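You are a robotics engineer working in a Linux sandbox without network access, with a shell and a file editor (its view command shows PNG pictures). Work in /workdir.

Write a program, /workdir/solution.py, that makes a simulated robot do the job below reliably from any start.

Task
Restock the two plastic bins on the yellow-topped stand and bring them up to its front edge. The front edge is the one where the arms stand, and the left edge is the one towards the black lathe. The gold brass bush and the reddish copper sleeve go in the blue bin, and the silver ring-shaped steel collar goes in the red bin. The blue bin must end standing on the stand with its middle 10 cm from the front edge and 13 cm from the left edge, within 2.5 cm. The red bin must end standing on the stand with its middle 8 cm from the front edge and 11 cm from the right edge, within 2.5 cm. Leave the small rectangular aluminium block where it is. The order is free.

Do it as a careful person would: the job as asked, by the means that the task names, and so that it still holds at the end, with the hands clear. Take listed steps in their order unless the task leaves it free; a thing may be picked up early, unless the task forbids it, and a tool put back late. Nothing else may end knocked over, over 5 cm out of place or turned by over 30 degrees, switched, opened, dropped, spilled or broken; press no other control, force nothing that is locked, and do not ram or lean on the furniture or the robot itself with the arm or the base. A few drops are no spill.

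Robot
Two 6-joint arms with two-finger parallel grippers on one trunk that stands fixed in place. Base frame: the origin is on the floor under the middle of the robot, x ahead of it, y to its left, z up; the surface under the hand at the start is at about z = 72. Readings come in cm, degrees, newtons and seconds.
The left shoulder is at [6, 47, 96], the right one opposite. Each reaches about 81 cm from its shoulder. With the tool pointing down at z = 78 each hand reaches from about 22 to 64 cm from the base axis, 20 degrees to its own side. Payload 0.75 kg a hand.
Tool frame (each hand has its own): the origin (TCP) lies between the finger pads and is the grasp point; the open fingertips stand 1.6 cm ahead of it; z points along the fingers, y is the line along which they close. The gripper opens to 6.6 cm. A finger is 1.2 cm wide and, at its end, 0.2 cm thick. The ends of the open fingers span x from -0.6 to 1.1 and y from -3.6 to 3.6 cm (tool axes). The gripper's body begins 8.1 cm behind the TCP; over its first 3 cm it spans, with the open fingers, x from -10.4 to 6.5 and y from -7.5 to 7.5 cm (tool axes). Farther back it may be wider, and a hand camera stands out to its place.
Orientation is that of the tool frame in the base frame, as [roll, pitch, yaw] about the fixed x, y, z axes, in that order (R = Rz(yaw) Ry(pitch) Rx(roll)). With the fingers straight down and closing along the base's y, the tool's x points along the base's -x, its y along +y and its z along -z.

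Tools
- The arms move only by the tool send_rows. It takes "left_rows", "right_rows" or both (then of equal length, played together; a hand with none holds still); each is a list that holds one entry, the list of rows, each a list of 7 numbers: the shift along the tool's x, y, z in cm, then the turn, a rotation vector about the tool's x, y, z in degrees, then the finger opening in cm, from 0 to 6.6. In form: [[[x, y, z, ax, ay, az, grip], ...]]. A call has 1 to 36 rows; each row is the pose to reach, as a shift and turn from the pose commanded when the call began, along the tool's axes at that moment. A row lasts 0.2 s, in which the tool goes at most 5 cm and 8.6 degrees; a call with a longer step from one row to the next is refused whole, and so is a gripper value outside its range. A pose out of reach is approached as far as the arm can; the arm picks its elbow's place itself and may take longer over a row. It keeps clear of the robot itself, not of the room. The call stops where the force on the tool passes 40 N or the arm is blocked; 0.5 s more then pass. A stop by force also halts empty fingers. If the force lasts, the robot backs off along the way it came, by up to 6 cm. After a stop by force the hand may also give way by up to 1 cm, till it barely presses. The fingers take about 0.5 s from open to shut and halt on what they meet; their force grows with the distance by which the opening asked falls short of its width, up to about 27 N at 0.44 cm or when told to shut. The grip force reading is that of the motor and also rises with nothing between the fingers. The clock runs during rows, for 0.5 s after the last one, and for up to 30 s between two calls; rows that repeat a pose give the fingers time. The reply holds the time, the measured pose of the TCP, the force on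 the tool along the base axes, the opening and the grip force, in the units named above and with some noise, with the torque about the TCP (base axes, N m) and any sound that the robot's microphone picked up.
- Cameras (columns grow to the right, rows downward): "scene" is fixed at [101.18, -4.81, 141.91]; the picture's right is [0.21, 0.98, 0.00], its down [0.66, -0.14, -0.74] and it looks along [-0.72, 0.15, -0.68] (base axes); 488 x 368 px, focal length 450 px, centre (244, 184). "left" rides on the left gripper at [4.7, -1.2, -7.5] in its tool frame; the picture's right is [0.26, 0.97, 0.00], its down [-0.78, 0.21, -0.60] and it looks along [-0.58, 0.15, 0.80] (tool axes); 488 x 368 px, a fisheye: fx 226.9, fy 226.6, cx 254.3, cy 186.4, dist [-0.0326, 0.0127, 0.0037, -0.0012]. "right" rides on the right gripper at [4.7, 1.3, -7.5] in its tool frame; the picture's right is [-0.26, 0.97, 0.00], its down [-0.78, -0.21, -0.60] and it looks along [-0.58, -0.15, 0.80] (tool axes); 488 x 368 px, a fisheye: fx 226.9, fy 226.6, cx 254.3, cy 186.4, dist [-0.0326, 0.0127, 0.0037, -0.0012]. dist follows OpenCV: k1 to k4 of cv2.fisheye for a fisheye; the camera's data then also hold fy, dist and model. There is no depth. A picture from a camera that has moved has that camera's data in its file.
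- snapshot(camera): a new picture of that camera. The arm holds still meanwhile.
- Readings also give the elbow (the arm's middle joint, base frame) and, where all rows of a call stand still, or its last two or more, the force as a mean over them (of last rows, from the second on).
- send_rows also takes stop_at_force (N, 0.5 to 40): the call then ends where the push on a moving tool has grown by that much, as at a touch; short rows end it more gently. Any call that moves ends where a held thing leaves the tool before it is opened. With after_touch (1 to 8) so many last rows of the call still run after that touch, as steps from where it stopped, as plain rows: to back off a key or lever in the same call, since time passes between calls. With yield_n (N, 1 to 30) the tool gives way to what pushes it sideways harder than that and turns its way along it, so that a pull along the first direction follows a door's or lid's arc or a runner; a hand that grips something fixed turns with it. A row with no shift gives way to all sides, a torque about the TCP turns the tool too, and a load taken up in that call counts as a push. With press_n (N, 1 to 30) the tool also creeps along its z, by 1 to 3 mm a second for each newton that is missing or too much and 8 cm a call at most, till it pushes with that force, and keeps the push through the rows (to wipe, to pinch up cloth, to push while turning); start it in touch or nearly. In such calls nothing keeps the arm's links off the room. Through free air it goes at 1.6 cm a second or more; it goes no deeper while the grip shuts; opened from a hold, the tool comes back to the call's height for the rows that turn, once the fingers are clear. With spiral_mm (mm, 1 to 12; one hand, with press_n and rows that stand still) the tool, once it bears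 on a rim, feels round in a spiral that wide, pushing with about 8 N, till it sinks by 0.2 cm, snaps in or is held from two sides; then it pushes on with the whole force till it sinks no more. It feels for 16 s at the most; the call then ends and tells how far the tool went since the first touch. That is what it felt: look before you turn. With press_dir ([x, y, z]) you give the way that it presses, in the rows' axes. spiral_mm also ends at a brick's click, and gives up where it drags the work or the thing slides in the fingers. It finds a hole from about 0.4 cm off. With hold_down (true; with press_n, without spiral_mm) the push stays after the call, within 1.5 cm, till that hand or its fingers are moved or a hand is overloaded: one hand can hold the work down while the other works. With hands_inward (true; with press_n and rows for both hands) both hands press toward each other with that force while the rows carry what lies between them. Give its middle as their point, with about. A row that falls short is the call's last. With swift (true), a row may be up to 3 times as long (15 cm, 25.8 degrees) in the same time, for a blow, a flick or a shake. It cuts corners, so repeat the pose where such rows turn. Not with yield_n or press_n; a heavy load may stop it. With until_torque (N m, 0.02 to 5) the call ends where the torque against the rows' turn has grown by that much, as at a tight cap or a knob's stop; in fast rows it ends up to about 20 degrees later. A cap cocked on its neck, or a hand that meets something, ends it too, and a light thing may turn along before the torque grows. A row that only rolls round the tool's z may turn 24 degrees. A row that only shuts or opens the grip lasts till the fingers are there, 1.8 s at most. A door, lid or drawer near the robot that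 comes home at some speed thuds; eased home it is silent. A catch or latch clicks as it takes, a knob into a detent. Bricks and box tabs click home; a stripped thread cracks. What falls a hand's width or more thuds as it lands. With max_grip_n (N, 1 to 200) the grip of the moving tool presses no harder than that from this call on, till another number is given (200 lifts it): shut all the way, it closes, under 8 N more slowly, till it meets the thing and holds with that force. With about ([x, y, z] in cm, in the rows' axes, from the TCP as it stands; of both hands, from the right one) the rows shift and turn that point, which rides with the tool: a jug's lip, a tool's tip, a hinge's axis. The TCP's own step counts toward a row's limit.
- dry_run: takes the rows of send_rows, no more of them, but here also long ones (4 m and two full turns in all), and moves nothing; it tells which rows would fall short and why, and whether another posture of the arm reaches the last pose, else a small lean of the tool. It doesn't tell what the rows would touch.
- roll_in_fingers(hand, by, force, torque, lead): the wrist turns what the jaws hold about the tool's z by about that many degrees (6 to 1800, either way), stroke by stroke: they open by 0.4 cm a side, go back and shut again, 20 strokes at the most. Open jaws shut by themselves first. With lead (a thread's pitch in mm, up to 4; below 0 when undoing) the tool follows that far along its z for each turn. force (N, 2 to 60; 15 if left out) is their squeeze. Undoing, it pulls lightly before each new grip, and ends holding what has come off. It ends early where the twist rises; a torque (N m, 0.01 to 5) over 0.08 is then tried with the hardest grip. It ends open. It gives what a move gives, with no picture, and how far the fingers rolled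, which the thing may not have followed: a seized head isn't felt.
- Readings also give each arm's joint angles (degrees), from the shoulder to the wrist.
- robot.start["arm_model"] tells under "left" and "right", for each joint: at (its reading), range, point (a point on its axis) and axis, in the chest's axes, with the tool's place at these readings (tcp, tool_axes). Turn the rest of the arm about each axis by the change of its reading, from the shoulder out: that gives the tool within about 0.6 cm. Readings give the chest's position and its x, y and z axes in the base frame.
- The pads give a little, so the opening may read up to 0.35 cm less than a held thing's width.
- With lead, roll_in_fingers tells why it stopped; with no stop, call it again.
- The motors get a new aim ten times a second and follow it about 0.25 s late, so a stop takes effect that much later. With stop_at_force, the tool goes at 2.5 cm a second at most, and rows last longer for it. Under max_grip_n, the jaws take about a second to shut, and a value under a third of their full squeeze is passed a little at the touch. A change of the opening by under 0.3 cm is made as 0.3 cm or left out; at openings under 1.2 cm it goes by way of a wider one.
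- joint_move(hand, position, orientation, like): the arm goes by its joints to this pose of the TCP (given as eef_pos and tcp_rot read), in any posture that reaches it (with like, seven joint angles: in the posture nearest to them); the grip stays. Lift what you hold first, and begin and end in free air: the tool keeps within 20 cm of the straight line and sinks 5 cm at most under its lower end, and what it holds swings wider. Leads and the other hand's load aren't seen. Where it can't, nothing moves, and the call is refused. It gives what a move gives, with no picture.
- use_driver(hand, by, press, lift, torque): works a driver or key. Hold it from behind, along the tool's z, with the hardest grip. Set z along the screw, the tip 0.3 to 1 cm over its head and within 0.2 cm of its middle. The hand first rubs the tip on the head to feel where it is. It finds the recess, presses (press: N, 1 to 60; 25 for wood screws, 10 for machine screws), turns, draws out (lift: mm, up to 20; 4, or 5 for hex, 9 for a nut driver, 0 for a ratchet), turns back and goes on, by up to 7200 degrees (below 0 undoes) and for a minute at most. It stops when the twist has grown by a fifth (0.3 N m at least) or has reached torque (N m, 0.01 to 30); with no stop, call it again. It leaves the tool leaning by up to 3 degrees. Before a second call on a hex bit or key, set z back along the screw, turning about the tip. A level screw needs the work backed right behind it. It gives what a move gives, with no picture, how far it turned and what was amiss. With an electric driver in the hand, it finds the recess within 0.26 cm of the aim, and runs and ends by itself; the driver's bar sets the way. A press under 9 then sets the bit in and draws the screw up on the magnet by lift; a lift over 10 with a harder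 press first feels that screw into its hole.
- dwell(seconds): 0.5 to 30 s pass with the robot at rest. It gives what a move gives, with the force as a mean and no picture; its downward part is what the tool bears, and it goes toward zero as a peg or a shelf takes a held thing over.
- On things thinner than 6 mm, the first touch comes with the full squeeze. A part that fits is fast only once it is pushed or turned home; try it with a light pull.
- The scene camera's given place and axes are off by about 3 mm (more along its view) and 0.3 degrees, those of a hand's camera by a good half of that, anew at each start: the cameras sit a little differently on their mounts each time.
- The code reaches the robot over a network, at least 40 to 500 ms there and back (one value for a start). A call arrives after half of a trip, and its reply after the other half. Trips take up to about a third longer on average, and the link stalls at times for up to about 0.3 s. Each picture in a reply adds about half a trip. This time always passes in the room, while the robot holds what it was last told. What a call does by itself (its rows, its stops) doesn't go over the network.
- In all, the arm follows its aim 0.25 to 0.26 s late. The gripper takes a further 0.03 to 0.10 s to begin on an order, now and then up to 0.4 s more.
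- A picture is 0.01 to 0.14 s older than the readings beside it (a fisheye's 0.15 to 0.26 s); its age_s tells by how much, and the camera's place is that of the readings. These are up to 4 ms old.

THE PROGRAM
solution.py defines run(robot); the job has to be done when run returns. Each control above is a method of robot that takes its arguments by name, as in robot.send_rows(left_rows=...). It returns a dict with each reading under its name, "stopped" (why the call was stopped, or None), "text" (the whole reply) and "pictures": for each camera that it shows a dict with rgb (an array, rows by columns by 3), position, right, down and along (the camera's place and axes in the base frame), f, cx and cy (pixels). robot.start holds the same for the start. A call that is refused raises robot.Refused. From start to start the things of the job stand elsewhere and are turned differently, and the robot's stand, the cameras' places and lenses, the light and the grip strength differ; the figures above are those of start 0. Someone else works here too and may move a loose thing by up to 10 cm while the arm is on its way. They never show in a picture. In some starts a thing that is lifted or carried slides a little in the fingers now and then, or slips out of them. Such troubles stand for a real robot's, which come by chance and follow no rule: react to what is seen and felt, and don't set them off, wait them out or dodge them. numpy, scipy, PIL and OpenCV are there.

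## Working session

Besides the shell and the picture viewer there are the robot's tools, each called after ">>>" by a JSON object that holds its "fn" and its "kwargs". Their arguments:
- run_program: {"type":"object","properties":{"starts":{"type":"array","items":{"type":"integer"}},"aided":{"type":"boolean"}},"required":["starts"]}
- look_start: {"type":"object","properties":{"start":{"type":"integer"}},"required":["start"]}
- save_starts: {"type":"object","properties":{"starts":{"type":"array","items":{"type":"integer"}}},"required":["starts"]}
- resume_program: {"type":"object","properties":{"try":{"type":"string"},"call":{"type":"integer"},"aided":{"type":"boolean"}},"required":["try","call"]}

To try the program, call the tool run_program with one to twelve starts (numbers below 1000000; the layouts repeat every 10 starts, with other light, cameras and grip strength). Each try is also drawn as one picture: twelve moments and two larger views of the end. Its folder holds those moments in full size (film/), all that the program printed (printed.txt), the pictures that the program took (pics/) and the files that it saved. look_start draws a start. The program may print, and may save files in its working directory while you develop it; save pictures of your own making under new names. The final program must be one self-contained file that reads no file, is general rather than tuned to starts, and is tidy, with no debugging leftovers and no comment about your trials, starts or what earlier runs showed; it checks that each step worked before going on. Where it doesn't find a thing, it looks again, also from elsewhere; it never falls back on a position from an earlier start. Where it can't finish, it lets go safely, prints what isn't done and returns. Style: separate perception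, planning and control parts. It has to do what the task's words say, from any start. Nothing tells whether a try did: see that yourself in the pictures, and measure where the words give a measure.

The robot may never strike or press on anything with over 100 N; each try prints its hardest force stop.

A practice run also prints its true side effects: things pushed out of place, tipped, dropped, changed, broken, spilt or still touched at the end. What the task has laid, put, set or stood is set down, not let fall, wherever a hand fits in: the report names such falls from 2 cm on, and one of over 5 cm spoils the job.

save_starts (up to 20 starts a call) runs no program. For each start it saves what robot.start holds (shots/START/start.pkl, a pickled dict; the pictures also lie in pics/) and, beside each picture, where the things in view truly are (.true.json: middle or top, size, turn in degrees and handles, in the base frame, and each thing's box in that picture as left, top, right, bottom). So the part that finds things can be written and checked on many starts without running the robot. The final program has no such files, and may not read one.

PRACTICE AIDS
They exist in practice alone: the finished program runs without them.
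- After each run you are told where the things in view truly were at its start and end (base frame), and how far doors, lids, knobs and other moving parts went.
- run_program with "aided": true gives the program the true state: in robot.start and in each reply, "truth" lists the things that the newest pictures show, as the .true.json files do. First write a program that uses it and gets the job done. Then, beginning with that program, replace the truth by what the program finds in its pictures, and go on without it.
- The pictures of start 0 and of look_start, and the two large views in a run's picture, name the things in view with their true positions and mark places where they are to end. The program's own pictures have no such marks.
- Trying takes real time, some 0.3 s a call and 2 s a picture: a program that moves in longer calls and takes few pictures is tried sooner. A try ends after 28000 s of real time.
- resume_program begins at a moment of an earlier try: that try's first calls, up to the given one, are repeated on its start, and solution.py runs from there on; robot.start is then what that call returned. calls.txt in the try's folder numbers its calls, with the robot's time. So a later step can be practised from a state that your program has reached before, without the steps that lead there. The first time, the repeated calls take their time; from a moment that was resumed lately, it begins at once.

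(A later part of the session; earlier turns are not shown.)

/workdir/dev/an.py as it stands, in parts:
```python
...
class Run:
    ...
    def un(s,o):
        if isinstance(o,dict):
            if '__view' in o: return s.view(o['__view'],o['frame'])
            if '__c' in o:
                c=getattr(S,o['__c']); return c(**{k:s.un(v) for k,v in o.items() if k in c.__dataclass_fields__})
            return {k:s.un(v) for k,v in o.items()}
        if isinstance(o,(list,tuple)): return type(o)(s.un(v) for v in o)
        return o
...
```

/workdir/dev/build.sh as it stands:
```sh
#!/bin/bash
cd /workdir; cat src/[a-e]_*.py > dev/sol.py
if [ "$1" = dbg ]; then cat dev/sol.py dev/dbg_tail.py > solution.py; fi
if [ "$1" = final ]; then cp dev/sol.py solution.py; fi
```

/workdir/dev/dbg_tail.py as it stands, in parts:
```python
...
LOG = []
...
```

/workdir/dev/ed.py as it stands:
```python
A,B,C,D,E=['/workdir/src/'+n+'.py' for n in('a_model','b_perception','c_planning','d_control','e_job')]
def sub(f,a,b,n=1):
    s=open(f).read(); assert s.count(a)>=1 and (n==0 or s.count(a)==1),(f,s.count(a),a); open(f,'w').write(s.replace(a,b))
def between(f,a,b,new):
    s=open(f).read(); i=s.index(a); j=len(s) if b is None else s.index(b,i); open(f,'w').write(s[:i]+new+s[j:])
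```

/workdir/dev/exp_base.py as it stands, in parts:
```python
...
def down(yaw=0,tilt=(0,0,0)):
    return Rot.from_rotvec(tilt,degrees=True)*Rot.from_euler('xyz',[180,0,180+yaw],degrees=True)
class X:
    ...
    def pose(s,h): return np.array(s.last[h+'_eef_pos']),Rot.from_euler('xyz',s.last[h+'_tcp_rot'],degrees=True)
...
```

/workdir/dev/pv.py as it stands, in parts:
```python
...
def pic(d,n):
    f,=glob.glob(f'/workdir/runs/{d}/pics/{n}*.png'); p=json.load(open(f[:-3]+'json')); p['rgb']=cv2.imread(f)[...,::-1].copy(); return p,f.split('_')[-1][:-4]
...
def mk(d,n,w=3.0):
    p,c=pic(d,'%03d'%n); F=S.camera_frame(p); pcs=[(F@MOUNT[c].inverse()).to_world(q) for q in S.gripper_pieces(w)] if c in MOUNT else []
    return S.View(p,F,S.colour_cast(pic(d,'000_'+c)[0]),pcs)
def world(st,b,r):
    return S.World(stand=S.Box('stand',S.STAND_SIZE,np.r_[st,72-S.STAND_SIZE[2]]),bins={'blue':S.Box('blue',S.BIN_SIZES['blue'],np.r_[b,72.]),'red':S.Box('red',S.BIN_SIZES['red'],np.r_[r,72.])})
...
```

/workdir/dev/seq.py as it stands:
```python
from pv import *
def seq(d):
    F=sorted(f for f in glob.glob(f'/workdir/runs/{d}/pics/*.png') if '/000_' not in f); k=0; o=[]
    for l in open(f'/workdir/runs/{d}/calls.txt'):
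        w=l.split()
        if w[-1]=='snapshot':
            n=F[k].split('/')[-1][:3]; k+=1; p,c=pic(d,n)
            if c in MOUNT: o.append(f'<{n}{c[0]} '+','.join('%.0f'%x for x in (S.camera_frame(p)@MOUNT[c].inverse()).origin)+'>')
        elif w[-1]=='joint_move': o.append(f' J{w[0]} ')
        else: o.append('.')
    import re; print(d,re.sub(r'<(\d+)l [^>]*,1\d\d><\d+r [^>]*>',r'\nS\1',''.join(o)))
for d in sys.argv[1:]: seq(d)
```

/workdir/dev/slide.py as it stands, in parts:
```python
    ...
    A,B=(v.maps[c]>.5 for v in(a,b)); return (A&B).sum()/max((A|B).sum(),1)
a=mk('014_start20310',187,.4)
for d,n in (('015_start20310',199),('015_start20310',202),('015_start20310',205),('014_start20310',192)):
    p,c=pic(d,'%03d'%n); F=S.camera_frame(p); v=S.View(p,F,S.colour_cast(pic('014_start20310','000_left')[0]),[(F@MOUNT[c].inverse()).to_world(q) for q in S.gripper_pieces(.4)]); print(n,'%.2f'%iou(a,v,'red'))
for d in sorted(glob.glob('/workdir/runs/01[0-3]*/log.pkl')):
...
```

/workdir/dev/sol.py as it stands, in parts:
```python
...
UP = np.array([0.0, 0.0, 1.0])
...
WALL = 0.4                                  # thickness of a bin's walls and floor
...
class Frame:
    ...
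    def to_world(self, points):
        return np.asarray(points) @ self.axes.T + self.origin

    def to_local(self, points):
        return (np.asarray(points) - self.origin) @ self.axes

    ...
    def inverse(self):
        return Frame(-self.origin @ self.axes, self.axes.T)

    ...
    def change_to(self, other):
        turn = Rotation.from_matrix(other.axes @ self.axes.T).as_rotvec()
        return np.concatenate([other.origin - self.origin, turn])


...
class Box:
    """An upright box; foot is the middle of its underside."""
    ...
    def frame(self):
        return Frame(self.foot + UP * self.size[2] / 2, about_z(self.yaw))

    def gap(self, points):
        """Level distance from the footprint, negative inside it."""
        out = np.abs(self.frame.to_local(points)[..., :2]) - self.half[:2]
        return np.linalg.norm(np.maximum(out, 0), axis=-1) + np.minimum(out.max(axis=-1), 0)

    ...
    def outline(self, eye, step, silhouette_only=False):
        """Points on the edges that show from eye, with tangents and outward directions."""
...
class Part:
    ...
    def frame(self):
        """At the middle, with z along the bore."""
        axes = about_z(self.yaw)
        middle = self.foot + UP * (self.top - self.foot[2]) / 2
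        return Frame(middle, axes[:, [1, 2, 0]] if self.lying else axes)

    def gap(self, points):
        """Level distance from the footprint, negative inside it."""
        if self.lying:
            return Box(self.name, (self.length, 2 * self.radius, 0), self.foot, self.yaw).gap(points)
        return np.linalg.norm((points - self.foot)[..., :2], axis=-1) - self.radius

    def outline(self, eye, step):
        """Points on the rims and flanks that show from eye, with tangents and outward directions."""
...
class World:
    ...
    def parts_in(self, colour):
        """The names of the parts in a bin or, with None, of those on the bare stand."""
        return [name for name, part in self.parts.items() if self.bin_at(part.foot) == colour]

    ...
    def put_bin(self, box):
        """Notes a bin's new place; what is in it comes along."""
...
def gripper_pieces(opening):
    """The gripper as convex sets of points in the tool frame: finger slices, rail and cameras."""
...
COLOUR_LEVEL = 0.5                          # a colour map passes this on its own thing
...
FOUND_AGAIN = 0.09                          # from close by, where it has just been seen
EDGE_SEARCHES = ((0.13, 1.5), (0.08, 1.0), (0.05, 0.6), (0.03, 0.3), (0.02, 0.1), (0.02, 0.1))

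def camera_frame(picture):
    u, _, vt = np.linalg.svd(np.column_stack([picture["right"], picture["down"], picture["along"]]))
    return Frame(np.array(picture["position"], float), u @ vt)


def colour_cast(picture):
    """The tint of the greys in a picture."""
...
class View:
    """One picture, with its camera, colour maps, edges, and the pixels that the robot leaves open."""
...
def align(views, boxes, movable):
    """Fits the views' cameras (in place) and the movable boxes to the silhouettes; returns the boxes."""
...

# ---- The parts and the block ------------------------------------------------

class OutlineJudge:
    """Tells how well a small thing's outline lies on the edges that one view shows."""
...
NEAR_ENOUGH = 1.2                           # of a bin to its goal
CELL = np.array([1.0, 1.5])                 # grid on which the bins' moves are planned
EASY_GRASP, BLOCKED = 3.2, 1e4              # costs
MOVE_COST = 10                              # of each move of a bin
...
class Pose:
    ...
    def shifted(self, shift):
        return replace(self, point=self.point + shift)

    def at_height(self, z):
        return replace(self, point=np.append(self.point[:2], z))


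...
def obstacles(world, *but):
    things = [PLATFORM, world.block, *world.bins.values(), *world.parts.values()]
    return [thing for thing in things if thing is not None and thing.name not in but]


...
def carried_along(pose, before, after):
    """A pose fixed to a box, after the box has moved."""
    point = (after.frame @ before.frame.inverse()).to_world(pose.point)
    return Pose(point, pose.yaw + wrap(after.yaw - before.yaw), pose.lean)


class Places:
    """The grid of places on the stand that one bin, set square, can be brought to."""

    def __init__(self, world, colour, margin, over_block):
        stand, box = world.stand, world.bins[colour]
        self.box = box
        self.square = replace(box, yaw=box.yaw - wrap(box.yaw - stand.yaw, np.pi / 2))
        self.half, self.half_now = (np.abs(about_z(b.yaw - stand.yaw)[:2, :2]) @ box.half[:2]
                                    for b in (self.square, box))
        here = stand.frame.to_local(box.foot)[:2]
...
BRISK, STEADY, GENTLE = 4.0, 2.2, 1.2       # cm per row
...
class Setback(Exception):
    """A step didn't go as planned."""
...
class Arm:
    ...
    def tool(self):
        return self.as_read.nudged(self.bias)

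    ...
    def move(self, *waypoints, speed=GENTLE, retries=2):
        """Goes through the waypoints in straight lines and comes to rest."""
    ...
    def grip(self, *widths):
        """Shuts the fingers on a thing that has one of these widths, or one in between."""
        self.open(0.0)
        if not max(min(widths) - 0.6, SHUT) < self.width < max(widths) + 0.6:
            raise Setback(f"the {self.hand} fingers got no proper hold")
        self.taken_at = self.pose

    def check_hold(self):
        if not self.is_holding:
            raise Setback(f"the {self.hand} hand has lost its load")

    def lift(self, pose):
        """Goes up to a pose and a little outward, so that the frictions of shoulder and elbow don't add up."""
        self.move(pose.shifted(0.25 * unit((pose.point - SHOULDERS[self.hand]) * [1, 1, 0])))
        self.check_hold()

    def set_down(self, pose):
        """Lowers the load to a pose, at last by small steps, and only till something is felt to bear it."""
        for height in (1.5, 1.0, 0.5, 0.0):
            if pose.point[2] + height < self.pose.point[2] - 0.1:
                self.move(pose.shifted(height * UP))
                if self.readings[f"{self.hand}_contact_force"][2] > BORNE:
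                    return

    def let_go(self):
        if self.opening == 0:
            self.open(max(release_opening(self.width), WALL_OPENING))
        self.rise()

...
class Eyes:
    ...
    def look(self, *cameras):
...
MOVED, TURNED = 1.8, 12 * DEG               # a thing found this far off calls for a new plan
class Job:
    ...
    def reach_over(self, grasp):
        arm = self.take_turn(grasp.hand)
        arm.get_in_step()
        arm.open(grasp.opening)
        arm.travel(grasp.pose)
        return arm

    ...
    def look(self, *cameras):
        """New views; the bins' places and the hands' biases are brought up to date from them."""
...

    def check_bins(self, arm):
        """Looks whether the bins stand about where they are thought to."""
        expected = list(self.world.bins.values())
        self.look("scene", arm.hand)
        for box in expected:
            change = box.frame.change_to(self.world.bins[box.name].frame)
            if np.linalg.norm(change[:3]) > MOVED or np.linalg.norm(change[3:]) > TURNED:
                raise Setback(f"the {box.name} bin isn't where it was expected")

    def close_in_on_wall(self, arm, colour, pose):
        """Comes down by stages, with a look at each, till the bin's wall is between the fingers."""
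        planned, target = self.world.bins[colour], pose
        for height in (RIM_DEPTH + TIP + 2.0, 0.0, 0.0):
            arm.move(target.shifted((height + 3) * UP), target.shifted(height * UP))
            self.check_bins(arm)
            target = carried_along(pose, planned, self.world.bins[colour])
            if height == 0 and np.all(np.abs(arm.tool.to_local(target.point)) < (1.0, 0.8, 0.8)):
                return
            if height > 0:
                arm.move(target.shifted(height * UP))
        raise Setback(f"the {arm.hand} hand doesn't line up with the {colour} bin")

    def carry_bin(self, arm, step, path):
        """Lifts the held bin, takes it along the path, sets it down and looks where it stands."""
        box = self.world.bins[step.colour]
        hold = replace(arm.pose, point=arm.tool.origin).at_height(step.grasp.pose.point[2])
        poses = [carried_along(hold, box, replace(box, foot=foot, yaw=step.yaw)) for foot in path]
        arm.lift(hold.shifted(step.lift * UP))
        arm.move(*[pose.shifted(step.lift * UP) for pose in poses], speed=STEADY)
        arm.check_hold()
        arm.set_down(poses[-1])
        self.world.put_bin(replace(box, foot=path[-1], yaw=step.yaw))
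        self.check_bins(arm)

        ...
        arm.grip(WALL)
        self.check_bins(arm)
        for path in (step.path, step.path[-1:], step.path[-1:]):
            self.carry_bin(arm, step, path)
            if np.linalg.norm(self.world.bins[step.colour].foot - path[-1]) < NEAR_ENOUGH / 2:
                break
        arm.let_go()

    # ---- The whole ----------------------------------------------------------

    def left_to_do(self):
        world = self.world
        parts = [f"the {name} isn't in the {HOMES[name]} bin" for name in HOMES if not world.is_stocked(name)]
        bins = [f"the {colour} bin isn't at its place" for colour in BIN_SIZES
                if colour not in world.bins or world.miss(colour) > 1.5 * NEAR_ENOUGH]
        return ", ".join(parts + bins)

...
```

```bash
cd /workdir/dev; export OMP_NUM_THREADS=1 OPENBLAS_NUM_THREADS=1; python - <<'E'
from ed import *
sub(B,'''EDGE_SEARCHES = (''','''SAME_HOLD = 0.87                            # overlap of two images of a held bin that hasn't slid
EDGE_SEARCHES = (''')
sub(B,'''

# ---- The parts and the block ---''','''

def has_slid(colour, before, after):
    """Whether a held bin shows elsewhere in a later view from the hand that holds it."""
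    was, now = (view.maps[colour] > COLOUR_LEVEL for view in (before, after))
    return np.sum(was & now) < SAME_HOLD * np.sum(was | now)


# ---- The parts and the block ---''')
sub(C,'''EASY_GRASP, BLOCKED =''','''STRIDE = 1.5                                # between the waypoints of a carried bin
EASY_GRASP, BLOCKED =''')
sub(C,'''class Places:
''','''def room_around(box, things):
    rim = box.outline(box.foot + 100 * UP, 0.5)[0]
    return min(min(thing.gap(rim).min(), box.gap(thing.foot)) for thing in things)


def plan_stages(world, box, path):
    """A bin's places along a path, in stages that are each about as long as the bin has room at its start."""
    things = obstacles(world, "platform", box.name, *world.parts_in(box.name))
    stages, room_left, room = [], 0.0, room_around(box, things)
    for start, end in zip([box.foot, *path], path):
        for foot in np.linspace(start, end, int(np.linalg.norm(end - start) / STRIDE) + 2)[1:]:
            if not stages or room_left <= 0 < room:
                stages.append([])
                room_left = room
            stages[-1].append(replace(box, foot=foot))
            room_left, room = room_left - STRIDE, room_around(stages[-1][-1], things)
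    return stages


class Places:
''')
between(E,'''    def check_bins(''','''    def close_in_on_wall''','''    def check_bins(self, arm):
        """Looks whether the bins stand about where they are thought to; returns the hand's view."""
        expected = list(self.world.bins.values())
        view = self.look("scene", arm.hand)[arm.hand]
        for box in expected:
            change = box.frame.change_to(self.world.bins[box.name].frame)
            if np.linalg.norm(change[:3]) > MOVED or np.linalg.norm(change[3:]) > TURNED:
                raise Setback(f"the {box.name} bin isn't where it was expected")
        return view

''')
between(E,'''    def carry_bin(''','''    # ---- The whole''','''    def carry_bin(self, arm, step, path, as_gripped):
        """Lifts the held bin, takes it along the path with an eye on the hold, and sets it down."""
        box = self.world.bins[step.colour]
        hold = replace(arm.pose, point=arm.tool.origin).at_height(step.grasp.pose.point[2])
        arm.lift(hold.shifted(step.lift * UP))
        for stage in plan_stages(self.world, replace(box, yaw=step.yaw), path):
            poses = [carried_along(hold, box, place).shifted(step.lift * UP) for place in stage]
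            arm.move(*poses, speed=STEADY)
            self.world.put_bin(stage[-1])
            arm.check_hold()
            if has_slid(box.name, as_gripped, self.eyes.look(arm.hand)[arm.hand]):
                raise Setback(f"the {box.name} bin has slid in the fingers")
        arm.set_down(arm.pose.at_height(hold.point[2]))

    def move_bin(self, step):
        arm = self.reach_over(step.grasp)
        self.close_in_on_wall(arm, step.colour, step.grasp.pose)
        arm.grip(WALL)
        as_gripped = self.check_bins(arm)
        for path in (step.path, step.path[-1:], step.path[-1:]):
            self.carry_bin(arm, step, path, as_gripped)
            self.check_bins(arm)
            if np.linalg.norm(self.world.bins[step.colour].foot - path[-1]) < NEAR_ENOUGH / 2:
                break
        arm.let_go()

''')
E
cat >> dbg_tail.py <<'E'
_hs = has_slid
def has_slid(c, a, b):
    A, B = (v.maps[c] > COLOUR_LEVEL for v in (a, b)); LOG.append(('iou', c, (A & B).sum() / max((A | B).sum(), 1))); return _hs(c, a, b)
E
./build.sh dbg; awk 'length>112' sol.py; cat > /tmp/q.py <<'E'
import sys; sys.path.insert(0,'/workdir/dev')
from pv import *
W=world([40,5],[29.5,17],[50.3,23.7]); W.block=S.Box('block',S.BLOCK_SIZE,np.r_[56.2,11.2,72])
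t=time.time(); st=S.plan_stages(W,W.bins['red'],np.array([[46.3, 23.7, 72.0], [46.2, -1.8, 72.0], [41.1, -6.2, 72.0], [28.0, -9.4, 72.0]])); print(time.time()-t,[(len(s),s[-1].foot[:2].round(1).tolist()) for s in st])
print(len(S.plan_stages(W,W.bins['red'],np.array([[50.3,23.7,72.]]))))
E
python /tmp/q.py; python seq.py 014_start64754 014_start108198
```

```text
0.015031576156616211 [(2, [47.6, 23.7]), (2, [46.3, 22.3]), (2, [46.3, 19.4]), (2, [46.3, 16.6]), (2, [46.3, 13.8]), (2, [46.2, 11.0]), (2, [46.2, 8.1]), (2, [46.2, 5.3]), (2, [46.2, 2.4]), (2, [46.2, -0.4]), (2, [45.2, -2.7]), (2, [43.1, -4.4]), (3, [39.6, -6.6]), (4, [33.8, -8.0]), (4, [28.0, -9.4])]
1
014_start64754  J1 . J3 ...
S010. J11 ...<019l 39,-8,83>.<022l 39,-8,78>.<024l 39,-8,74>...<031l 63,22,85>.........
S045. J39 ...<055r 54,-10,84>...
S061. J52 ...<070r 42,6,83>.<073r 42,6,78>.<075r 42,6,74>.<078r 42,6,74>...<084r 60,-11,85>........ J77 ..
S100. J84 ...<109r 50,-8,84>..<113r 50,-7,78>.<116r 50,-7,78>.....<124r 35,4,78>....
S131. J112 ...<139l 39,27,84>.<142l 39,27,79>.<144l 39,27,74>.<146l 39,27,74>...<152l 43,6,85>.........
S164. J142 ...<173l 35,4,84>..<177l 35,4,79>.<180l 35,4,79>.....<187l 27,22,78>....
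S193. J170 ...<202l 62,29,83>..<206l 62,28,77>.<209l 62,28,77>.....<216l 38,-2,77>....
S222. J198 ...<230l 42,22,84>..<234l 42,22,78>.<237l 42,22,78>.....<244l 48,17,78>....
S250..<255l 41,17,94>..<259r 38,-9,93>.
014_start108198  J1 . J3 ...
S010. J11 ...<019l 42,13,83>.<022l 42,14,78>.<024l 42,14,74>...<031l 58,26,84>.........
S044. J39 ...<053r 39,7,83>.<056r 40,6,77>...
S062. J54 ...<071r 37,-0,83>.<074r 36,-0,78>.<076r 36,-1,74>.<079r 36,-1,74>.<081r 36,-1,74>...
S087. J75 ...<095r 37,-0,83>.<098r 37,-0,78>.<100r 37,-0,74>...<106r 57,-8,85>.........
S119. J103 ...<127r 35,11,83>.<130r 35,11,78>.<132r 35,11,74>...<138r 52,-4,84>.........
S150. J131 ...<159l 54,7,83>..<163l 55,6,78>.<166l 55,6,78>.....<173l 31,30,78>....
S179. J159 ...<188l 58,33,83>..<192l 57,33,77>.<195l 57,33,77>.....<202l 33,4,77>.....<209l 34,5,77>....
S215. J194 ...<223l 38,21,83>..<227l 38,21,78>.<230l 38,21,78>.....<237l 43,22,78>....
S243..<248l 36,22,93>..<252r 34,-4,93>.
```

>>> {"fn": "run_program", "kwargs": {"starts": [20310,1100,37,5544,718,64754], "aided": true}}

```text
start 20310: the program ran to its end; ended at 406 s after 244 calls; force stops 0; side effects: none; picture: runs/016_start20310/film.png
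truly, at the start (base frame, cm): brass bush middle [42.9, 9.8, 73.2], turned -102.0 degrees; tray top [47.4, -6.5, 72.4], turned 0.0 degrees; copper sleeve middle [35.5, 22.0, 73.6], turned 169.0 degrees; steel collar middle [30.6, -10.9, 72.9], turned 76.0 degrees; tray top [50.0, 24.2, 72.4], turned 0.0 degrees; parts bin middle [47.4, -6.5, 76.0], turned 0.0 degrees; yellow stand top top [40.0, 5.0, 72.0], turned -90.0 degrees; parts bin middle [50.0, 24.2, 75.5], turned 0.0 degrees; aluminium block middle [56.0, 11.8, 73.0], turned -90.0 degrees
truly, at the end (base frame, cm): brass bush middle [30.1, 16.1, 73.6], turned -111.0 degrees; tray top [29.1, 17.2, 72.4], turned 0.0 degrees; copper sleeve middle [28.0, 22.2, 74.0], turned 136.0 degrees; steel collar middle [28.6, -8.6, 73.3], turned 135.0 degrees; tray top [27.8, -8.8, 72.4], turned 0.0 degrees; parts bin middle [29.1, 17.2, 76.0], turned 0.0 degrees; yellow stand top top [40.0, 5.0, 72.0], turned -90.0 degrees; parts bin middle [27.8, -8.8, 75.5], turned 0.0 degrees
Looking again: the left arm was stopped: stopped in row 6 (left hand): the held thing left the tool; the commanded pose is now the measured one
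Both bins are stocked and stand at the front edge.

start 1100: the program ran to its end; ended at 390 s after 284 calls; force stops 0; side effects: none; picture: runs/016_start1100/film.png
truly, at the start (base frame, cm): brass bush middle [42.9, 9.8, 73.2], turned -102.0 degrees; tray top [47.4, -6.5, 72.4], turned 0.0 degrees; copper sleeve middle [35.5, 22.0, 73.6], turned 169.0 degrees; steel collar middle [30.6, -10.9, 72.9], turned 76.0 degrees; tray top [50.0, 24.2, 72.4], turned 0.0 degrees; parts bin middle [47.4, -6.5, 76.0], turned 0.0 degrees; yellow stand top top [40.0, 5.0, 72.0], turned -90.0 degrees; parts bin middle [50.0, 24.2, 75.5], turned 0.0 degrees; aluminium block middle [56.0, 11.8, 73.0], turned -90.0 degrees
truly, at the end (base frame, cm): brass bush middle [29.4, 16.0, 73.6], turned -102.0 degrees; tray top [29.2, 17.7, 72.4], turned 1.0 degrees; copper sleeve middle [28.1, 23.1, 74.0], turned 125.0 degrees; steel collar middle [27.6, -8.7, 73.3], turned -159.0 degrees; tray top [27.9, -8.8, 72.4], turned 0.0 degrees; parts bin middle [29.2, 17.7, 76.0], turned 1.0 degrees; yellow stand top top [40.0, 5.0, 72.0], turned -90.0 degrees; parts bin middle [27.9, -8.8, 75.5], turned 0.0 degrees
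Looking again: the steel collar isn't where it was seen
Looking again: the left arm was stopped: stopped in row 7 (left hand): the held thing left the tool; the commanded pose is now the measured one
Looking again: the left arm was stopped: stopped in row 8 (left hand): the held thing left the tool; the commanded pose is now the measured one
Both bins are stocked and stand at the front edge.

start 37: the program ran to its end; ended at 388 s after 287 calls; force stops 0; side effects: none; picture: runs/016_start37/film.png
truly, at the start (base frame, cm): brass bush middle [27.5, 3.6, 73.2], turned 10.0 degrees; tray top [53.9, -2.9, 72.4], turned 0.0 degrees; copper sleeve middle [22.9, 18.4, 73.6], turned 143.0 degrees; steel collar middle [35.5, 3.1, 72.9], turned 140.0 degrees; tray top [55.4, 22.6, 72.4], turned 0.0 degrees; parts bin middle [53.9, -2.9, 76.0], turned 0.0 degrees; yellow stand top top [40.0, 5.0, 72.0], turned -90.0 degrees; parts bin middle [55.4, 22.6, 75.5], turned 0.0 degrees
truly, at the end (base frame, cm): brass bush middle [28.2, 12.9, 73.6], turned -49.0 degrees; tray top [30.1, 16.9, 72.4], turned -1.0 degrees; copper sleeve middle [29.2, 20.2, 74.0], turned 72.0 degrees; steel collar middle [27.5, -8.9, 73.3], turned -160.0 degrees; tray top [27.6, -9.1, 72.4], turned 0.0 degrees; parts bin middle [30.1, 16.9, 76.0], turned -1.0 degrees; yellow stand top top [40.0, 5.0, 72.0], turned -90.0 degrees; parts bin middle [27.6, -9.1, 75.5], turned 0.0 degrees
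Looking again: the red bin has slid in the fingers
Both bins are stocked and stand at the front edge.

start 5544: the program ran to its end; ended at 1031 s after 806 calls; force stops 0; side effects: none; picture: runs/016_start5544/film.png
truly, at the start (base frame, cm): brass bush middle [39.2, 27.2, 73.2], turned -110.0 degrees; tray top [62.2, -9.9, 72.4], turned 0.0 degrees; copper sleeve middle [42.4, 5.5, 73.6], turned -138.0 degrees; steel collar middle [39.7, -8.0, 72.9], turned -133.0 degrees; tray top [62.1, 20.6, 72.4], turned 0.0 degrees; parts bin middle [62.2, -9.9, 76.0], turned 0.0 degrees; yellow stand top top [50.0, 5.0, 72.0], turned -90.0 degrees; parts bin middle [62.1, 20.6, 75.5], turned 0.0 degrees; aluminium block middle [62.3, 6.5, 73.0], turned -90.0 degrees
truly, at the end (base frame, cm): brass bush middle [39.7, 20.1, 73.6], turned -146.0 degrees; tray top [39.9, 17.0, 72.4], turned 0.0 degrees; copper sleeve middle [23.0, 3.5, 5.7], turned 16.0 degrees; steel collar middle [38.4, -8.0, 73.3], turned -74.0 degrees; parts bin middle [39.9, 17.0, 76.0], turned 0.0 degrees; yellow stand top top [50.0, 5.0, 72.0], turned -90.0 degrees; parts bin middle [37.9, -9.1, 75.5], turned -1.0 degrees
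Looking again: the right arm was stopped: stopped in row 6 (right hand): the held thing left the tool; the commanded pose is now the measured one
Looking again: the copper sleeve isn't in the blue bin
Looking again: the copper sleeve isn't in the blue bin
Looking again: the copper sleeve isn't in the blue bin
Looking again: the copper sleeve isn't in the blue bin
Looking again: the copper sleeve isn't in the blue bin
Looking again: the copper sleeve isn't in the blue bin
Looking again: the copper sleeve isn't in the blue bin
Looking again: the copper sleeve isn't in the blue bin
Looking again: the copper sleeve isn't in the blue bin
Looking again: the copper sleeve isn't in the blue bin
Not done: the copper sleeve isn't in the blue bin.

start 718: the program ran to its end; ended at 341 s after 261 calls; force stops 2, the hardest at 40 N; side effects: none; picture: runs/016_start718/film.png
truly, at the start (base frame, cm): brass bush middle [34.7, 11.6, 73.2], turned -144.0 degrees; tray top [54.0, -3.6, 72.4], turned 0.0 degrees; copper sleeve middle [39.3, 7.1, 73.6], turned -163.0 degrees; steel collar middle [41.1, 13.2, 72.9], turned 27.0 degrees; tray top [57.0, 25.4, 72.4], turned 0.0 degrees; parts bin middle [54.0, -3.6, 76.0], turned 0.0 degrees; yellow stand top top [45.0, 10.0, 72.0], turned -90.0 degrees; parts bin middle [57.0, 25.4, 75.5], turned 0.0 degrees; aluminium block middle [57.5, 11.5, 73.0], turned -90.0 degrees
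truly, at the end (base frame, cm): brass bush middle [33.6, 18.1, 73.6], turned 162.0 degrees; tray top [35.1, 22.5, 72.4], turned 3.0 degrees; copper sleeve middle [37.5, 18.5, 74.0], turned 139.0 degrees; steel collar middle [32.5, -3.8, 73.3], turned -5.0 degrees; tray top [33.0, -3.9, 72.4], turned -1.0 degrees; parts bin middle [35.1, 22.5, 76.0], turned 3.0 degrees; yellow stand top top [45.0, 10.0, 72.0], turned -90.0 degrees; parts bin middle [33.0, -3.9, 75.5], turned -1.0 degrees
Looking again: the left arm was stopped: stopped in row 3 (left hand): the force on the tool passed its limit at 40 N (the readings are from after the stop); the commanded pose is now the measured one
Both bins are stocked and stand at the front edge.

start 64754: the program ran to its end; ended at 359 s after 281 calls; force stops 0; side effects: none; picture: runs/016_start64754/film.png
truly, at the start (base frame, cm): brass bush middle [39.2, 27.2, 73.2], turned -110.0 degrees; tray top [62.2, -9.9, 72.4], turned 0.0 degrees; copper sleeve middle [42.4, 5.5, 73.6], turned -138.0 degrees; steel collar middle [39.7, -8.0, 72.9], turned -133.0 degrees; tray top [62.1, 20.6, 72.4], turned 0.0 degrees; parts bin middle [62.2, -9.9, 76.0], turned 0.0 degrees; yellow stand top top [50.0, 5.0, 72.0], turned -90.0 degrees; parts bin middle [62.1, 20.6, 75.5], turned 0.0 degrees; aluminium block middle [62.3, 6.5, 73.0], turned -90.0 degrees
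truly, at the end (base frame, cm): brass bush middle [39.9, 20.4, 73.6], turned -149.0 degrees; tray top [40.1, 17.2, 72.4], turned -1.0 degrees; copper sleeve middle [42.8, 15.0, 74.0], turned -177.0 degrees; steel collar middle [39.3, -7.9, 73.3], turned -76.0 degrees; tray top [38.1, -9.1, 72.4], turned 1.0 degrees; parts bin middle [40.1, 17.2, 76.0], turned -1.0 degrees; yellow stand top top [50.0, 5.0, 72.0], turned -90.0 degrees; parts bin middle [38.1, -9.1, 75.5], turned 1.0 degrees
Both bins are stocked and stand at the front edge.
```

```bash
cd /workdir/dev; export OMP_NUM_THREADS=1 OPENBLAS_NUM_THREADS=1; cat tail.py; cat > /tmp/q.py <<'E'
import sys; sys.path.insert(0,'/workdir/dev')
from an import *
np.set_printoptions(precision=1,suppress=True)
for d in sorted(glob.glob('/workdir/runs/016*/log.pkl')):
    r=Run(d.split('/')[-2]); o=[]
    for i,e in enumerate(r.L):
        if e[0]=='fn' and e[1]=='plan_step': o.append('|')
        if e[0]=='iou': o.append('%.0f'%(100*e[2]))
        if e[0]=='call' and e[4].get('stopped'): o.append(f'STOP#{i}')
    print(r.d,*o)
print()
for d in sorted(glob.glob('/workdir/runs/0*/log.pkl')):
    try: r=Run(d.split('/')[-2])
    except Exception as x: continue
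    st=None; k=0
    for i,e in enumerate(r.L):
        if e[0]=='fn' and e[1]=='plan_step' and e[3]: st=e[3]; g=None
        if e[0]=='call' and st:
            h=st['grasp']['hand']
            if g is None and e[4].get(h+'_gripper_force',0)>12: g=(np.array(e[4][h+'_eef_pos']),e[4]['t']); k+=1
            if 'left the tool' in (e[4].get('stopped') or '') and g:
                nm=st.get('name') or st['colour']
                j=next((j for j in range(i,len(r.L)) if r.L[j][0]=='fn' and r.L[j][1]=='plan_step'),-1); t=r.T[j].get(nm,{})
                print(r.d,'grip',k,nm[:6],h[0],'lean%.0f'%(st['grasp']['pose']['lean']/S.DEG),g[0],'->',np.array(e[4][h+'_eef_pos'])-g[0],'dt %.1f'%(e[4]['t']-g[1]),e[4]['stopped'][11:17],'moved',np.array(t.get('centre',[0,0,0]))[:2]-g[0][:2],t.get('tilt'))
E
python /tmp/q.py
```

```text
from an import *
r=Run(sys.argv[1]); a,b=map(int,sys.argv[2:4]); f=lambda x,p=1:np.array2string(np.array(x,float),precision=p,sign='-').replace('  ',' ')
for i in range(a,min(b,len(r.L))):
    e=r.L[i]
    if e[0]=='call' and e[1]!='snapshot':
        h=e[3].get('hand') or list(e[3])[0][:-5]; d=e[4]; print(i,'c%d'%e[2],h[0],list(e[3].values())[0],f(d[h+'_eef_pos']),f(d[h+'_tcp_rot'],0),'F',f(d[h+'_contact_force'],0),'w',d[h+'_gripper_width'],d[h+'_gripper_force'],(d['stopped'] or '')[:60])
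    if e[:2]==('fn','find_bins'): print(i,*[f"{c} {f(r.rel(x.foot)[:2])} {x.yaw/S.DEG:.0f} true {r.T[i][c]['centre']} {r.T[i][c]['yaw']}" for c,x in r.un(e[3]).items()])
    if e[0]=='bias' and len(sys.argv)>4: print('   bias',*[f(b/[1,1,1,S.DEG,S.DEG,S.DEG]) for b,_ in e[1].values()])
    if e[0] in('setback','refused'): print(i,e[1:])
016_start1100 | | STOP#94 | STOP#143 | | 99 99 | | | 95 95 95 95 | 96 96 95 95 95 94 95 95 94 94 95 95 95 97 |
016_start20310 | | 99 99 | STOP#187 | | | 94 93 93 92 | 95 94 94 94 94 94 94 94 94 93 93 95 93 93 |
016_start37 | | | 96 95 95 95 95 95 | | 94 92 91 89 | 95 82 | 94 94 94 94 93 93 93 93 92 92 92 92 92 92 | 96 |
016_start5544 | | 99 99 | STOP#189 | 99 99 99 99 | | 95 95 94 93 93 | 97 96 | 90 89 90 89 89 89 | 89 88 88 89 89 89 89 88 90 91 90 | 96 | | | | | | | | | |
016_start64754 | | 99 99 | | 99 98 98 98 | | 95 92 93 | 97 97 96 96 96 96 95 94 94 95 95 95 | 94 |
016_start718 | | | | 97 96 96 96 95 95 95 94 94 | STOP#369 STOP#372 | 92 92 93 93 93 93 92 91 91 90 89 89 91 91 | 96 |

006_start10 grip 1 steel  l lean16 [ 30.6 -11.6  73.9] -> [ 0.2 -0.2 10.7] dt 2.3 row 5  moved [ 0.4  1.5] 0
006_start10 grip 6 brass  l lean0 [ 43.5   9.3  73.9] -> [-0.2  0.1  9.7] dt 2.1 row 5  moved [ 0.9  2.7] 90
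006_start13 grip 3 copper r lean16 [ 39.4   5.3  74.3] -> [-0.0 -0.2  9.6] dt 2.1 row 5  moved [ 2.3 -3.0] 90
006_start15 grip 1 copper r lean0 [32.6 -3.9 73.8] -> [-0.1 -0.4 10.9] dt 2.4 row 6  moved [12.7 -2.6] 90
007_start27 grip 4 copper l lean-24 [ 23.5  18.2  74.3] -> [-0.0  0.1 10.6] dt 3.3 row 11 moved [ 0.1 -1.9] 90
009_start36 grip 1 brass  r lean8 [ 36.7   4.0  74.0] -> [ 0.2 -0.1  6.2] dt 2.6 row 6  moved [ 2.0 -2.4] 90
009_start36 grip 5 copper r lean32 [ 44.1   7.5  74.2] -> [ 0.2  0.2  6.0] dt 2.4 row 5  moved [ 0.1  0.6] 0
009_start39 grip 1 steel  l lean-16 [ 24.8   4.4  73.7] -> [-0.2  0.2  5.4] dt 2.1 row 5  moved [-2.0 -1.0] 0
010_start30 grip 1 steel  l lean16 [ 30.3 -11.5  74.0] -> [ 0.1 -0.1  8.0] dt 2.6 row 7  moved [ 1.1  0.4] 0
010_start30 grip 6 brass  l lean16 [ 43.4   5.0  73.7] -> [-0.0 -0.0  8.8] dt 2.8 row 9  moved [-3.9  1.0] 90
010_start30 grip 7 brass  l lean16 [ 39.5   6.3  73.9] -> [-0.0 -0.2  5.9] dt 2.2 row 6  moved [-0.9 -1.6] 90
010_start37 grip 5 copper l lean-24 [ 23.7  18.2  74.1] -> [-0.2  0.3  5.5] dt 2.3 row 6  moved [-0.8  0.4] 0
010_start37 grip 6 copper l lean-24 [ 23.9  18.3  74.0] -> [ 14.6 -12.4  10.9] dt 6.0 row 10 moved [20.2 -8.1] 90
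013_start363 grip 1 brass  r lean0 [29.9 -5.7 73.7] -> [ 0.1  0.2  9.1] dt 2.7 row 9  moved [ 0.1  0.0] 0
013_start363 grip 3 steel  l lean8 [38.9 -2.3 73.8] -> [ 0.1  0.1  8.8] dt 2.6 row 8  moved [-0.7 -0.7] 0
013_start5544 grip 11 brass  r lean32 [ 47.4   5.9  74.3] -> [ 0.1 -0.1 10.7] dt 3.0 row 10 moved [-7.3  2.8] 180
013_start596 grip 1 brass  r lean8 [ 36.5   3.8  74.2] -> [ 0.1 -0.1  8.4] dt 2.5 row 8  moved [-2.2  1.9] 90
013_start596 grip 2 brass  r lean16 [ 34.4   5.4  74.5] -> [  0.2   0.3  11.0] dt 2.9 row 10 moved [-0.1  0.1] 90
013_start718 grip 3 brass  r lean24 [ 35.0  11.4  73.7] -> [-0.0 -0.0 10.8] dt 3.0 row 10 moved [ 5.6 -3.4] 90
013_start8877 grip 1 brass  r lean0 [ 27.3   3.9  74.0] -> [ 0.1 -0.1 10.6] dt 3.2 row 10 moved [ 3.8  0.5] 0
013_start8877 grip 2 brass  r lean0 [ 30.9   4.6  73.7] -> [-0.0  0.1  6.0] dt 2.4 row 5  moved [-0.3  0.3] 0
013_start9988 grip 2 copper r lean16 [ 39.3   6.7  74.0] -> [-0.0 -0.4  6.1] dt 2.1 row 6  moved [ 0.5  0.6] 0
016_start1100 grip 1 steel  l lean0 [32.5 -2.4 74.4] -> [-0.1  0.1  7.0] dt 2.4 row 7  moved [-0.3  0.4] 0
016_start1100 grip 2 steel  l lean0 [31.9 -2.1 74.2] -> [ 0.1 -0.1  8.8] dt 2.6 row 8  moved [-2.6  0.6] 0
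016_start20310 grip 3 copper l lean0 [ 35.6  21.3  73.8] -> [ 0.0 -0.1  6.6] dt 2.6 row 6  moved [-0.3  0.4] 0
016_start5544 grip 3 copper r lean24 [ 42.1   5.9  74.2] -> [-2.2 -8.1 10.7] dt 4.8 row 6  moved [-19.1  -2.4] 90
```

```bash
cd /workdir/dev; export OMP_NUM_THREADS=1 OPENBLAS_NUM_THREADS=1; python tail.py 016_start718 330 445 b | cut -c1-190; python tail.py 016_start5544 183 196 | cut -c1-190
```

```text
334 blue [54.0 -3.7] 0 true [54.0, -3.6, 76.0] 0.0 red [27.8 -1.2] -0 true [28.0, -1.1, 75.5] 0.0
   bias [-0.4 -0.8 0.4 -5.6 -0.1 1.3] [-0.0 -0.1 0.1 1.5 -0.8 -3.1]
338 c145 r 10 [ 28.1 -40.0 109.9] [-179.  -1. -132.] F [12. 4. 6.] w 3.18 0.0 
340 c146 l left [ 42.2 27.6 109.2] [179. -5. 71.] F [ 3. -1. 5.] w 3.06 0.1 
341 c147 l 2 [ 42.2 27.6 109.2] [179. -5. 71.] F [ 3. -1. 6.] w 3.06 0.1 
342 c148 l 17 [54.4 7.0 86.4] [175. 22. 176.] F [-20. 20.  0.] w 3.06 0.1 
344 c149 l 5 [54.7 6.8 83.5] [175. 22. 176.] F [-2. 2. 4.] w 3.06 0.0 
350 blue [54.0 -3.7] 0 true [54.0, -3.6, 76.0] 0.0 red [27.8 -1.2] -0 true [28.0, -1.1, 75.5] 0.0
   bias [-0.4 -0.3 0.1 -5.5 0.7 2.0]
352 c152 l 2 [54.6 6.2 83.5] [175. 23. 176.] F [ 18. -18. -0.] w 3.06 0.1 
354 c153 l 7 [54.7 6.0 78.3] [174. 23. 176.] F [-2. 3. 5.] w 3.06 0.1 
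360 blue [54.0 -3.7] 0 true [54.0, -3.6, 76.0] 0.0 red [27.8 -1.2] -0 true [28.0, -1.1, 75.5] 0.0
   bias [-0.4 -0.2 0.0 -5.5 0.6 1.9]
362 c156 l 2 [54.7 6.0 78.1] [174. 23. 176.] F [-22. 24.  4.] w 0.35 26.1 
367 blue [53.9 -3.9] 0 true [54.0, -3.8, 76.0] 0.0 red [27.8 -1.2] -0 true [28.0, -1.1, 75.5] 0.0
   bias [-0.4 -0.2 0.1 -5.5 0.8 2.0]
369 c159 l 3 [54.7 5.9 78.7] [174. 23. 175.] F [-13. 14. -0.] w 0.37 26.1 stopped in row 3 (left hand): the force on the tool passed i
370 ('the left arm was stopped: stopped in row 3 (left hand): the force on the tool passed its limit at 40 N (the readings are from after the stop); the commanded pose is now the measured on
372 c160 l 2 [54.6 6.0 78.5] [174. 23. 175.] F [-14. 14.  1.] w 0.35 25.5 stopped in row 2 (left hand): the force on the tool passed i
373 ('the left arm was stopped: stopped in row 2 (left hand): the force on the tool passed its limit at 40 N (the readings are from after the stop); the commanded pose is now the measured on
375 c161 l 2 [54.3 6.3 77.8] [174. 23. 175.] F [ 16. -17. -2.] w 2.96 0.0 
376 c162 l 6 [54.6 5.8 88.7] [177. 26. 176.] F [ 20. -21. -3.] w 2.96 0.0 
378 c163 l left [54.7 5.8 89.3] [177. 26. 176.] F [-16. 18. -2.] w 2.96 0.0 
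379 c164 l 16 [ 41.8 26.7 108.8] [-180.  -6.  73.] F [ 16. -12.  6.] w 2.96 0.1 
381 c165 r 10 [ 37.7 -11.0 105.4] [179. -1. -72.] F [-16. -18. -12.] w 3.18 0.1 
389 blue [53.8 -3.8] 1 true [53.8, -3.7, 76.0] 0.0 red [27.8 -1.3] -0 true [28.0, -1.1, 75.5] 0.0
   bias [-0.3 -0.5 0.4 -6.1 0.2 1.2] [-0.0 -0.1 0.2 1.4 -0.9 -2.9]
393 c169 r 10 [ 28.4 -39.8 109.4] [-180.  -2. -132.] F [12. 5. 6.] w 3.18 0.1 
395 c170 l left [ 41.7 26.8 108.8] [-180.  -6.  73.] F [ 18. -12.  7.] w 2.96 0.1 
396 c171 l 2 [ 41.7 26.8 108.8] [-180.  -6.  73.] F [ 16. -12.  6.] w 2.96 0.1 
397 c172 l 16 [54.2 6.3 86.4] [175. 23. 177.] F [-20. 22.  0.] w 2.96 0.0 
399 c173 l 5 [54.3 6.2 83.3] [174. 23. 177.] F [-15. 16.  2.] w 2.96 0.1 
405 blue [53.8 -3.8] 1 true [53.8, -3.7, 76.0] 0.0 red [27.8 -1.3] -0 true [28.0, -1.1, 75.5] 0.0
   bias [-0.4 -0.3 0.0 -5.6 1.1 2.0]
407 c176 l 2 [54.3 6.0 83.5] [174. 23. 176.] F [ 3. -3. -2.] w 2.96 0.1 
409 c177 l 7 [54.1 6.2 77.8] [174. 22. 176.] F [-8. 9. 4.] w 2.96 0.0 
415 blue [53.7 -3.8] 1 true [53.8, -3.7, 76.0] 0.0 red [27.8 -1.3] -0 true [28.0, -1.1, 75.5] 0.0
   bias [-0.2 -0.3 -0.0 -5.5 0.7 2.1]
417 c180 l 2 [54.1 6.2 77.8] [174. 22. 176.] F [0. 1. 4.] w 0.35 26.0 
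422 blue [53.7 -3.8] 1 true [53.8, -3.6, 76.0] 0.0 red [27.8 -1.3] -0 true [28.0, -1.1, 75.5] 0.0
   bias [-0.3 -0.3 -0.0 -5.5 1.0 2.2]
424 c183 l 3 [54.0 6.1 78.5] [173. 22. 176.] F [ 2. -2. -12.] w 0.35 26.1 
426 c184 l 3 [51.0 6.4 78.6] [173. 22. 176.] F [ 23. -25. -11.] w 0.37 26.2 
431 c186 l 3 [48.1 6.6 78.8] [173. 22. 176.] F [ 18. -22. -11.] w 0.37 26.1 
436 c188 l 3 [45.0 6.6 78.7] [173. 22. 176.] F [ 15. -20. -11.] w 0.35 26.1 
441 c190 l 3 [44.9 9.5 78.6] [173. 22. 175.] F [ 14. -18. -11.] w 0.35 25.6 
186 c80 r 2 [42.1 5.9 74.2] [ 179.  25. -121.] F [-16. -21.  6.] w 2.03 31.4 
187 c81 r 10 [42.1 5.9 84.8] [ 179.  25. -121.] F [ -0. -3. -10.] w 2.03 30.6 
189 c82 r 19 [40.0 -2.2 85.0] [ 179.  24. -131.] F [-3. -4. -0.] w 0.0 24.3 stopped in row 6 (right hand): the held thing left the tool;
190 ('the right arm was stopped: stopped in row 6 (right hand): the held thing left the tool; the commanded pose is now the measured one',)
192 c83 r 2 [39.9 -2.2 84.9] [ 179.  23. -131.] F [-7. -9. -2.] w 3.01 0.0 
193 c84 r 3 [40.3 -1.9 88.6] [ 179.  25. -132.] F [ 0.  0. -10.] w 3.01 0.1 
195 c85 r right [40.3 -1.9 88.6] [ 179.  25. -132.] F [ 3. 4. -2.] w 3.01 0.0 
```

```bash
cd /workdir/dev; export OMP_NUM_THREADS=1 OPENBLAS_NUM_THREADS=1; cat > slide2.py <<'E'
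from pv import *
from multiprocessing import Pool
cv2.setNumThreads(1)
np.set_printoptions(precision=1,suppress=True)
def iou(a,b,c):
    A,B=(v.maps[c]>.5 for v in(a,b)); return (A&B).sum()/max((A|B).sum(),1)
def slide(ref,v,box,tcp):
    v.frame=ref; S.align([v],{box.name:box},[])
    return np.linalg.norm(v.frame.to_world(ref.to_local(tcp))-tcp)
def one(d):
    r=Run(d.split('/')[-2]); st=None; o=[]
    for i,e in enumerate(r.L):
        if e[0]=='fn' and e[1]=='plan_step': st=r.un(e[3]); ref=None; o.append('|')
        if e[0]=='fn' and e[1]=='find_bins': bins=r.un(e[3])
        if not isinstance(st,S.BinMove): continue
        h=st.grasp.hand
        if e[0]=='bias' and ref is None and h in e[2] and r.R[i][h+'_gripper_width']<1:
            ref=r.un(e[2][h]); tcp=r.un(e[1][h][1]).origin; box=bins[st.colour]; F=ref.frame; o.append('(%.1f)'%slide(F,ref,box,tcp))
        elif e[0]=='view' and ref is not None and e[1].get('model')=='fisheye' and .1<r.R[i][h+'_gripper_width']<1:
            v=r.view(i); o.append(f'{100*iou(ref,v,st.colour):.0f}/{slide(F,v,box,tcp):.1f}')
    return r.d+' '+' '.join(o)
with Pool(2) as p:
    for l in p.map(one,sorted(glob.glob('/workdir/runs/01[036]*/log.pkl'))): print(l.replace('| ',''))
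W=world([40.1,4.5],[29.5,17],[50.3,23.7]); a=mk('014_start20310',187,.4); S.align([a],{'stand':W.stand,**W.bins},[]); tcp=(a.frame@MOUNT['left'].inverse()).origin
for d,n in (('015_start20310',199),('015_start20310',202),('015_start20310',205),('014_start20310',192)):
    p,c=pic(d,'%03d'%n); F=S.camera_frame(p); v=S.View(p,F,S.colour_cast(pic('014_start20310','000_left')[0]),[(F@MOUNT[c].inverse()).to_world(q) for q in S.gripper_pieces(.4)]); t=time.time(); print(n,'%.2f %.1f'%(iou(a,v,'red'),slide(a.frame,v,W.bins['red'],tcp)),time.time()-t)
E
python slide2.py
```

```text
010_start30 (0.0) 99/0.1 (0.0) 98/0.1 98/0.1 99/0.0 (0.1) 97/0.1 |
010_start31 (0.0) 94/0.2 (0.0) 98/0.1 (0.0) 98/0.1 |
010_start33 (0.0) 97/0.1 (0.0) 96/0.1 (0.1) 99/0.1 |
010_start37 (0.0) 86/0.9 (0.0) 89/0.9 (0.0) 88/0.0 (0.0) 97/0.1 |
010_start38 (0.0) 98/0.1 (0.1) 96/0.1 98/0.0 (0.0) 98/0.1 |
010_start42 (0.0) 96/0.1 (0.0) 97/0.0 (0.0) 99/0.0 |
013_start1100 (0.0) 99/0.1 (0.0) 98/0.1 (0.0) 84/0.8 |
013_start141 (0.0) 95/0.2 (0.0) 95/0.3 94/0.4 (0.0) 98/0.0 |
013_start252 (0.0) 97/0.1 (0.0) 97/0.1 (0.0) 97/0.0 |
013_start363 (0.0) 96/0.1 (0.1) 96/0.1 (0.1) 99/0.2 |
013_start485 (0.0) 97/0.1 (0.0) 95/0.1 (0.0) 99/0.1 |
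013_start5544 (0.0) 98/0.1 (0.0) 94/0.3 (0.0) 82/0.8 (0.0) 97/0.0 (0.1) 88/0.4 91/0.3 (0.0) 95/0.0 (0.0) 98/0.0 (0.0) 99/0.0 |
013_start596 (0.0) 93/0.1 (0.0) 98/0.1 (0.0) 91/0.4 (0.1) 99/0.0 |
013_start609 (0.0) 99/0.1 (0.0) 97/0.1 (0.0) 96/0.0 97/0.0 |
013_start718 (0.0) 95/0.4 (0.0) 96/0.2 93/0.3 (0.0) 87/0.5 91/0.5 (0.0) 93/0.0 |
013_start824 (0.0) 99/0.0 (0.0) 98/0.1 (0.0) 93/0.2 (0.0) 98/0.0 (0.1) 95/0.0 |
013_start8877 (0.0) 97/0.0 (0.0) 91/0.3 (0.0) 91/0.4 91/0.4 |
013_start9988 (0.0) 98/0.1 (0.1) 97/0.0 95/0.1 (0.0) 99/0.0 |
016_start1100 (0.0) 99/0.0 99/0.0 99/0.1 (0.0) 95/0.3 95/0.3 95/0.3 95/0.3 98/0.1 (0.0) 96/0.2 96/0.2 95/0.2 95/0.2 95/0.2 94/0.2 95/0.2 95/0.2 94/0.2 94/0.3 95/0.2 95/0.2 95/0.2 97/0.1 97/0.1 |
016_start20310 (0.0) 99/0.1 99/0.1 99/0.1 (0.1) 94/0.3 93/0.3 93/0.3 92/0.4 98/0.0 (0.1) 95/0.2 94/0.3 94/0.3 94/0.2 94/0.3 94/0.2 94/0.2 94/0.3 94/0.3 93/0.3 93/0.3 95/0.2 93/0.3 93/0.2 96/0.2 |
016_start37 (0.0) 96/0.2 95/0.2 95/0.2 95/0.2 95/0.2 95/0.2 97/0.1 (0.0) 94/0.2 92/0.4 91/0.4 89/0.5 94/0.1 (0.0) 95/0.2 82/1.0 (0.0) 94/0.2 94/0.3 94/0.3 94/0.3 93/0.2 93/0.3 93/0.3 93/0.3 92/0.3 92/0.3 92/0.2 92/0.3 92/0.3 92/0.3 95/0.1 (0.0) 96/0.2 98/0.0 |
016_start5544 (0.0) 99/0.1 99/0.1 99/0.1 (0.0) 99/0.1 99/0.1 99/0.1 99/0.1 99/0.0 (0.1) 95/0.1 95/0.1 94/0.1 93/0.1 93/0.1 93/0.1 (0.0) 97/0.1 96/0.2 98/0.0 (0.0) 90/0.5 89/0.6 90/0.6 89/0.6 89/0.6 89/0.6 89/0.5 (0.0) 89/0.5 88/0.5 88/0.5 89/0.5 89/0.6 89/0.5 89/0.5 88/0.4 90/0.5 91/0.5 90/0.4 92/0.5 (0.0) 96/0.2 97/0.0 |
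016_start64754 (0.0) 99/0.1 99/0.1 99/0.0 (0.0) 99/0.1 98/0.1 98/0.1 98/0.1 99/0.1 (0.0) 95/0.2 92/0.3 93/0.3 93/0.2 (0.0) 97/0.1 97/0.2 96/0.1 96/0.2 96/0.2 96/0.2 95/0.2 94/0.3 94/0.3 95/0.2 95/0.1 95/0.2 97/0.0 (0.0) 94/0.2 96/0.1 |
016_start718 (0.0) 97/0.1 96/0.1 96/0.1 96/0.1 95/0.1 95/0.1 95/0.1 94/0.2 94/0.1 94/0.1 95/0.1 (0.0) (0.0) 92/0.1 92/0.1 93/0.1 93/0.1 93/0.1 93/0.1 92/0.2 91/0.2 91/0.3 90/0.3 89/0.3 89/0.3 91/0.3 91/0.3 98/0.2 (0.0) 96/0.1 97/0.0 |
199 0.95 0.2 0.009439706802368164
202 0.68 0.7 0.010025739669799805
205 0.66 0.8 0.00930023193359375
192 0.69 0.3 0.008987665176391602
```

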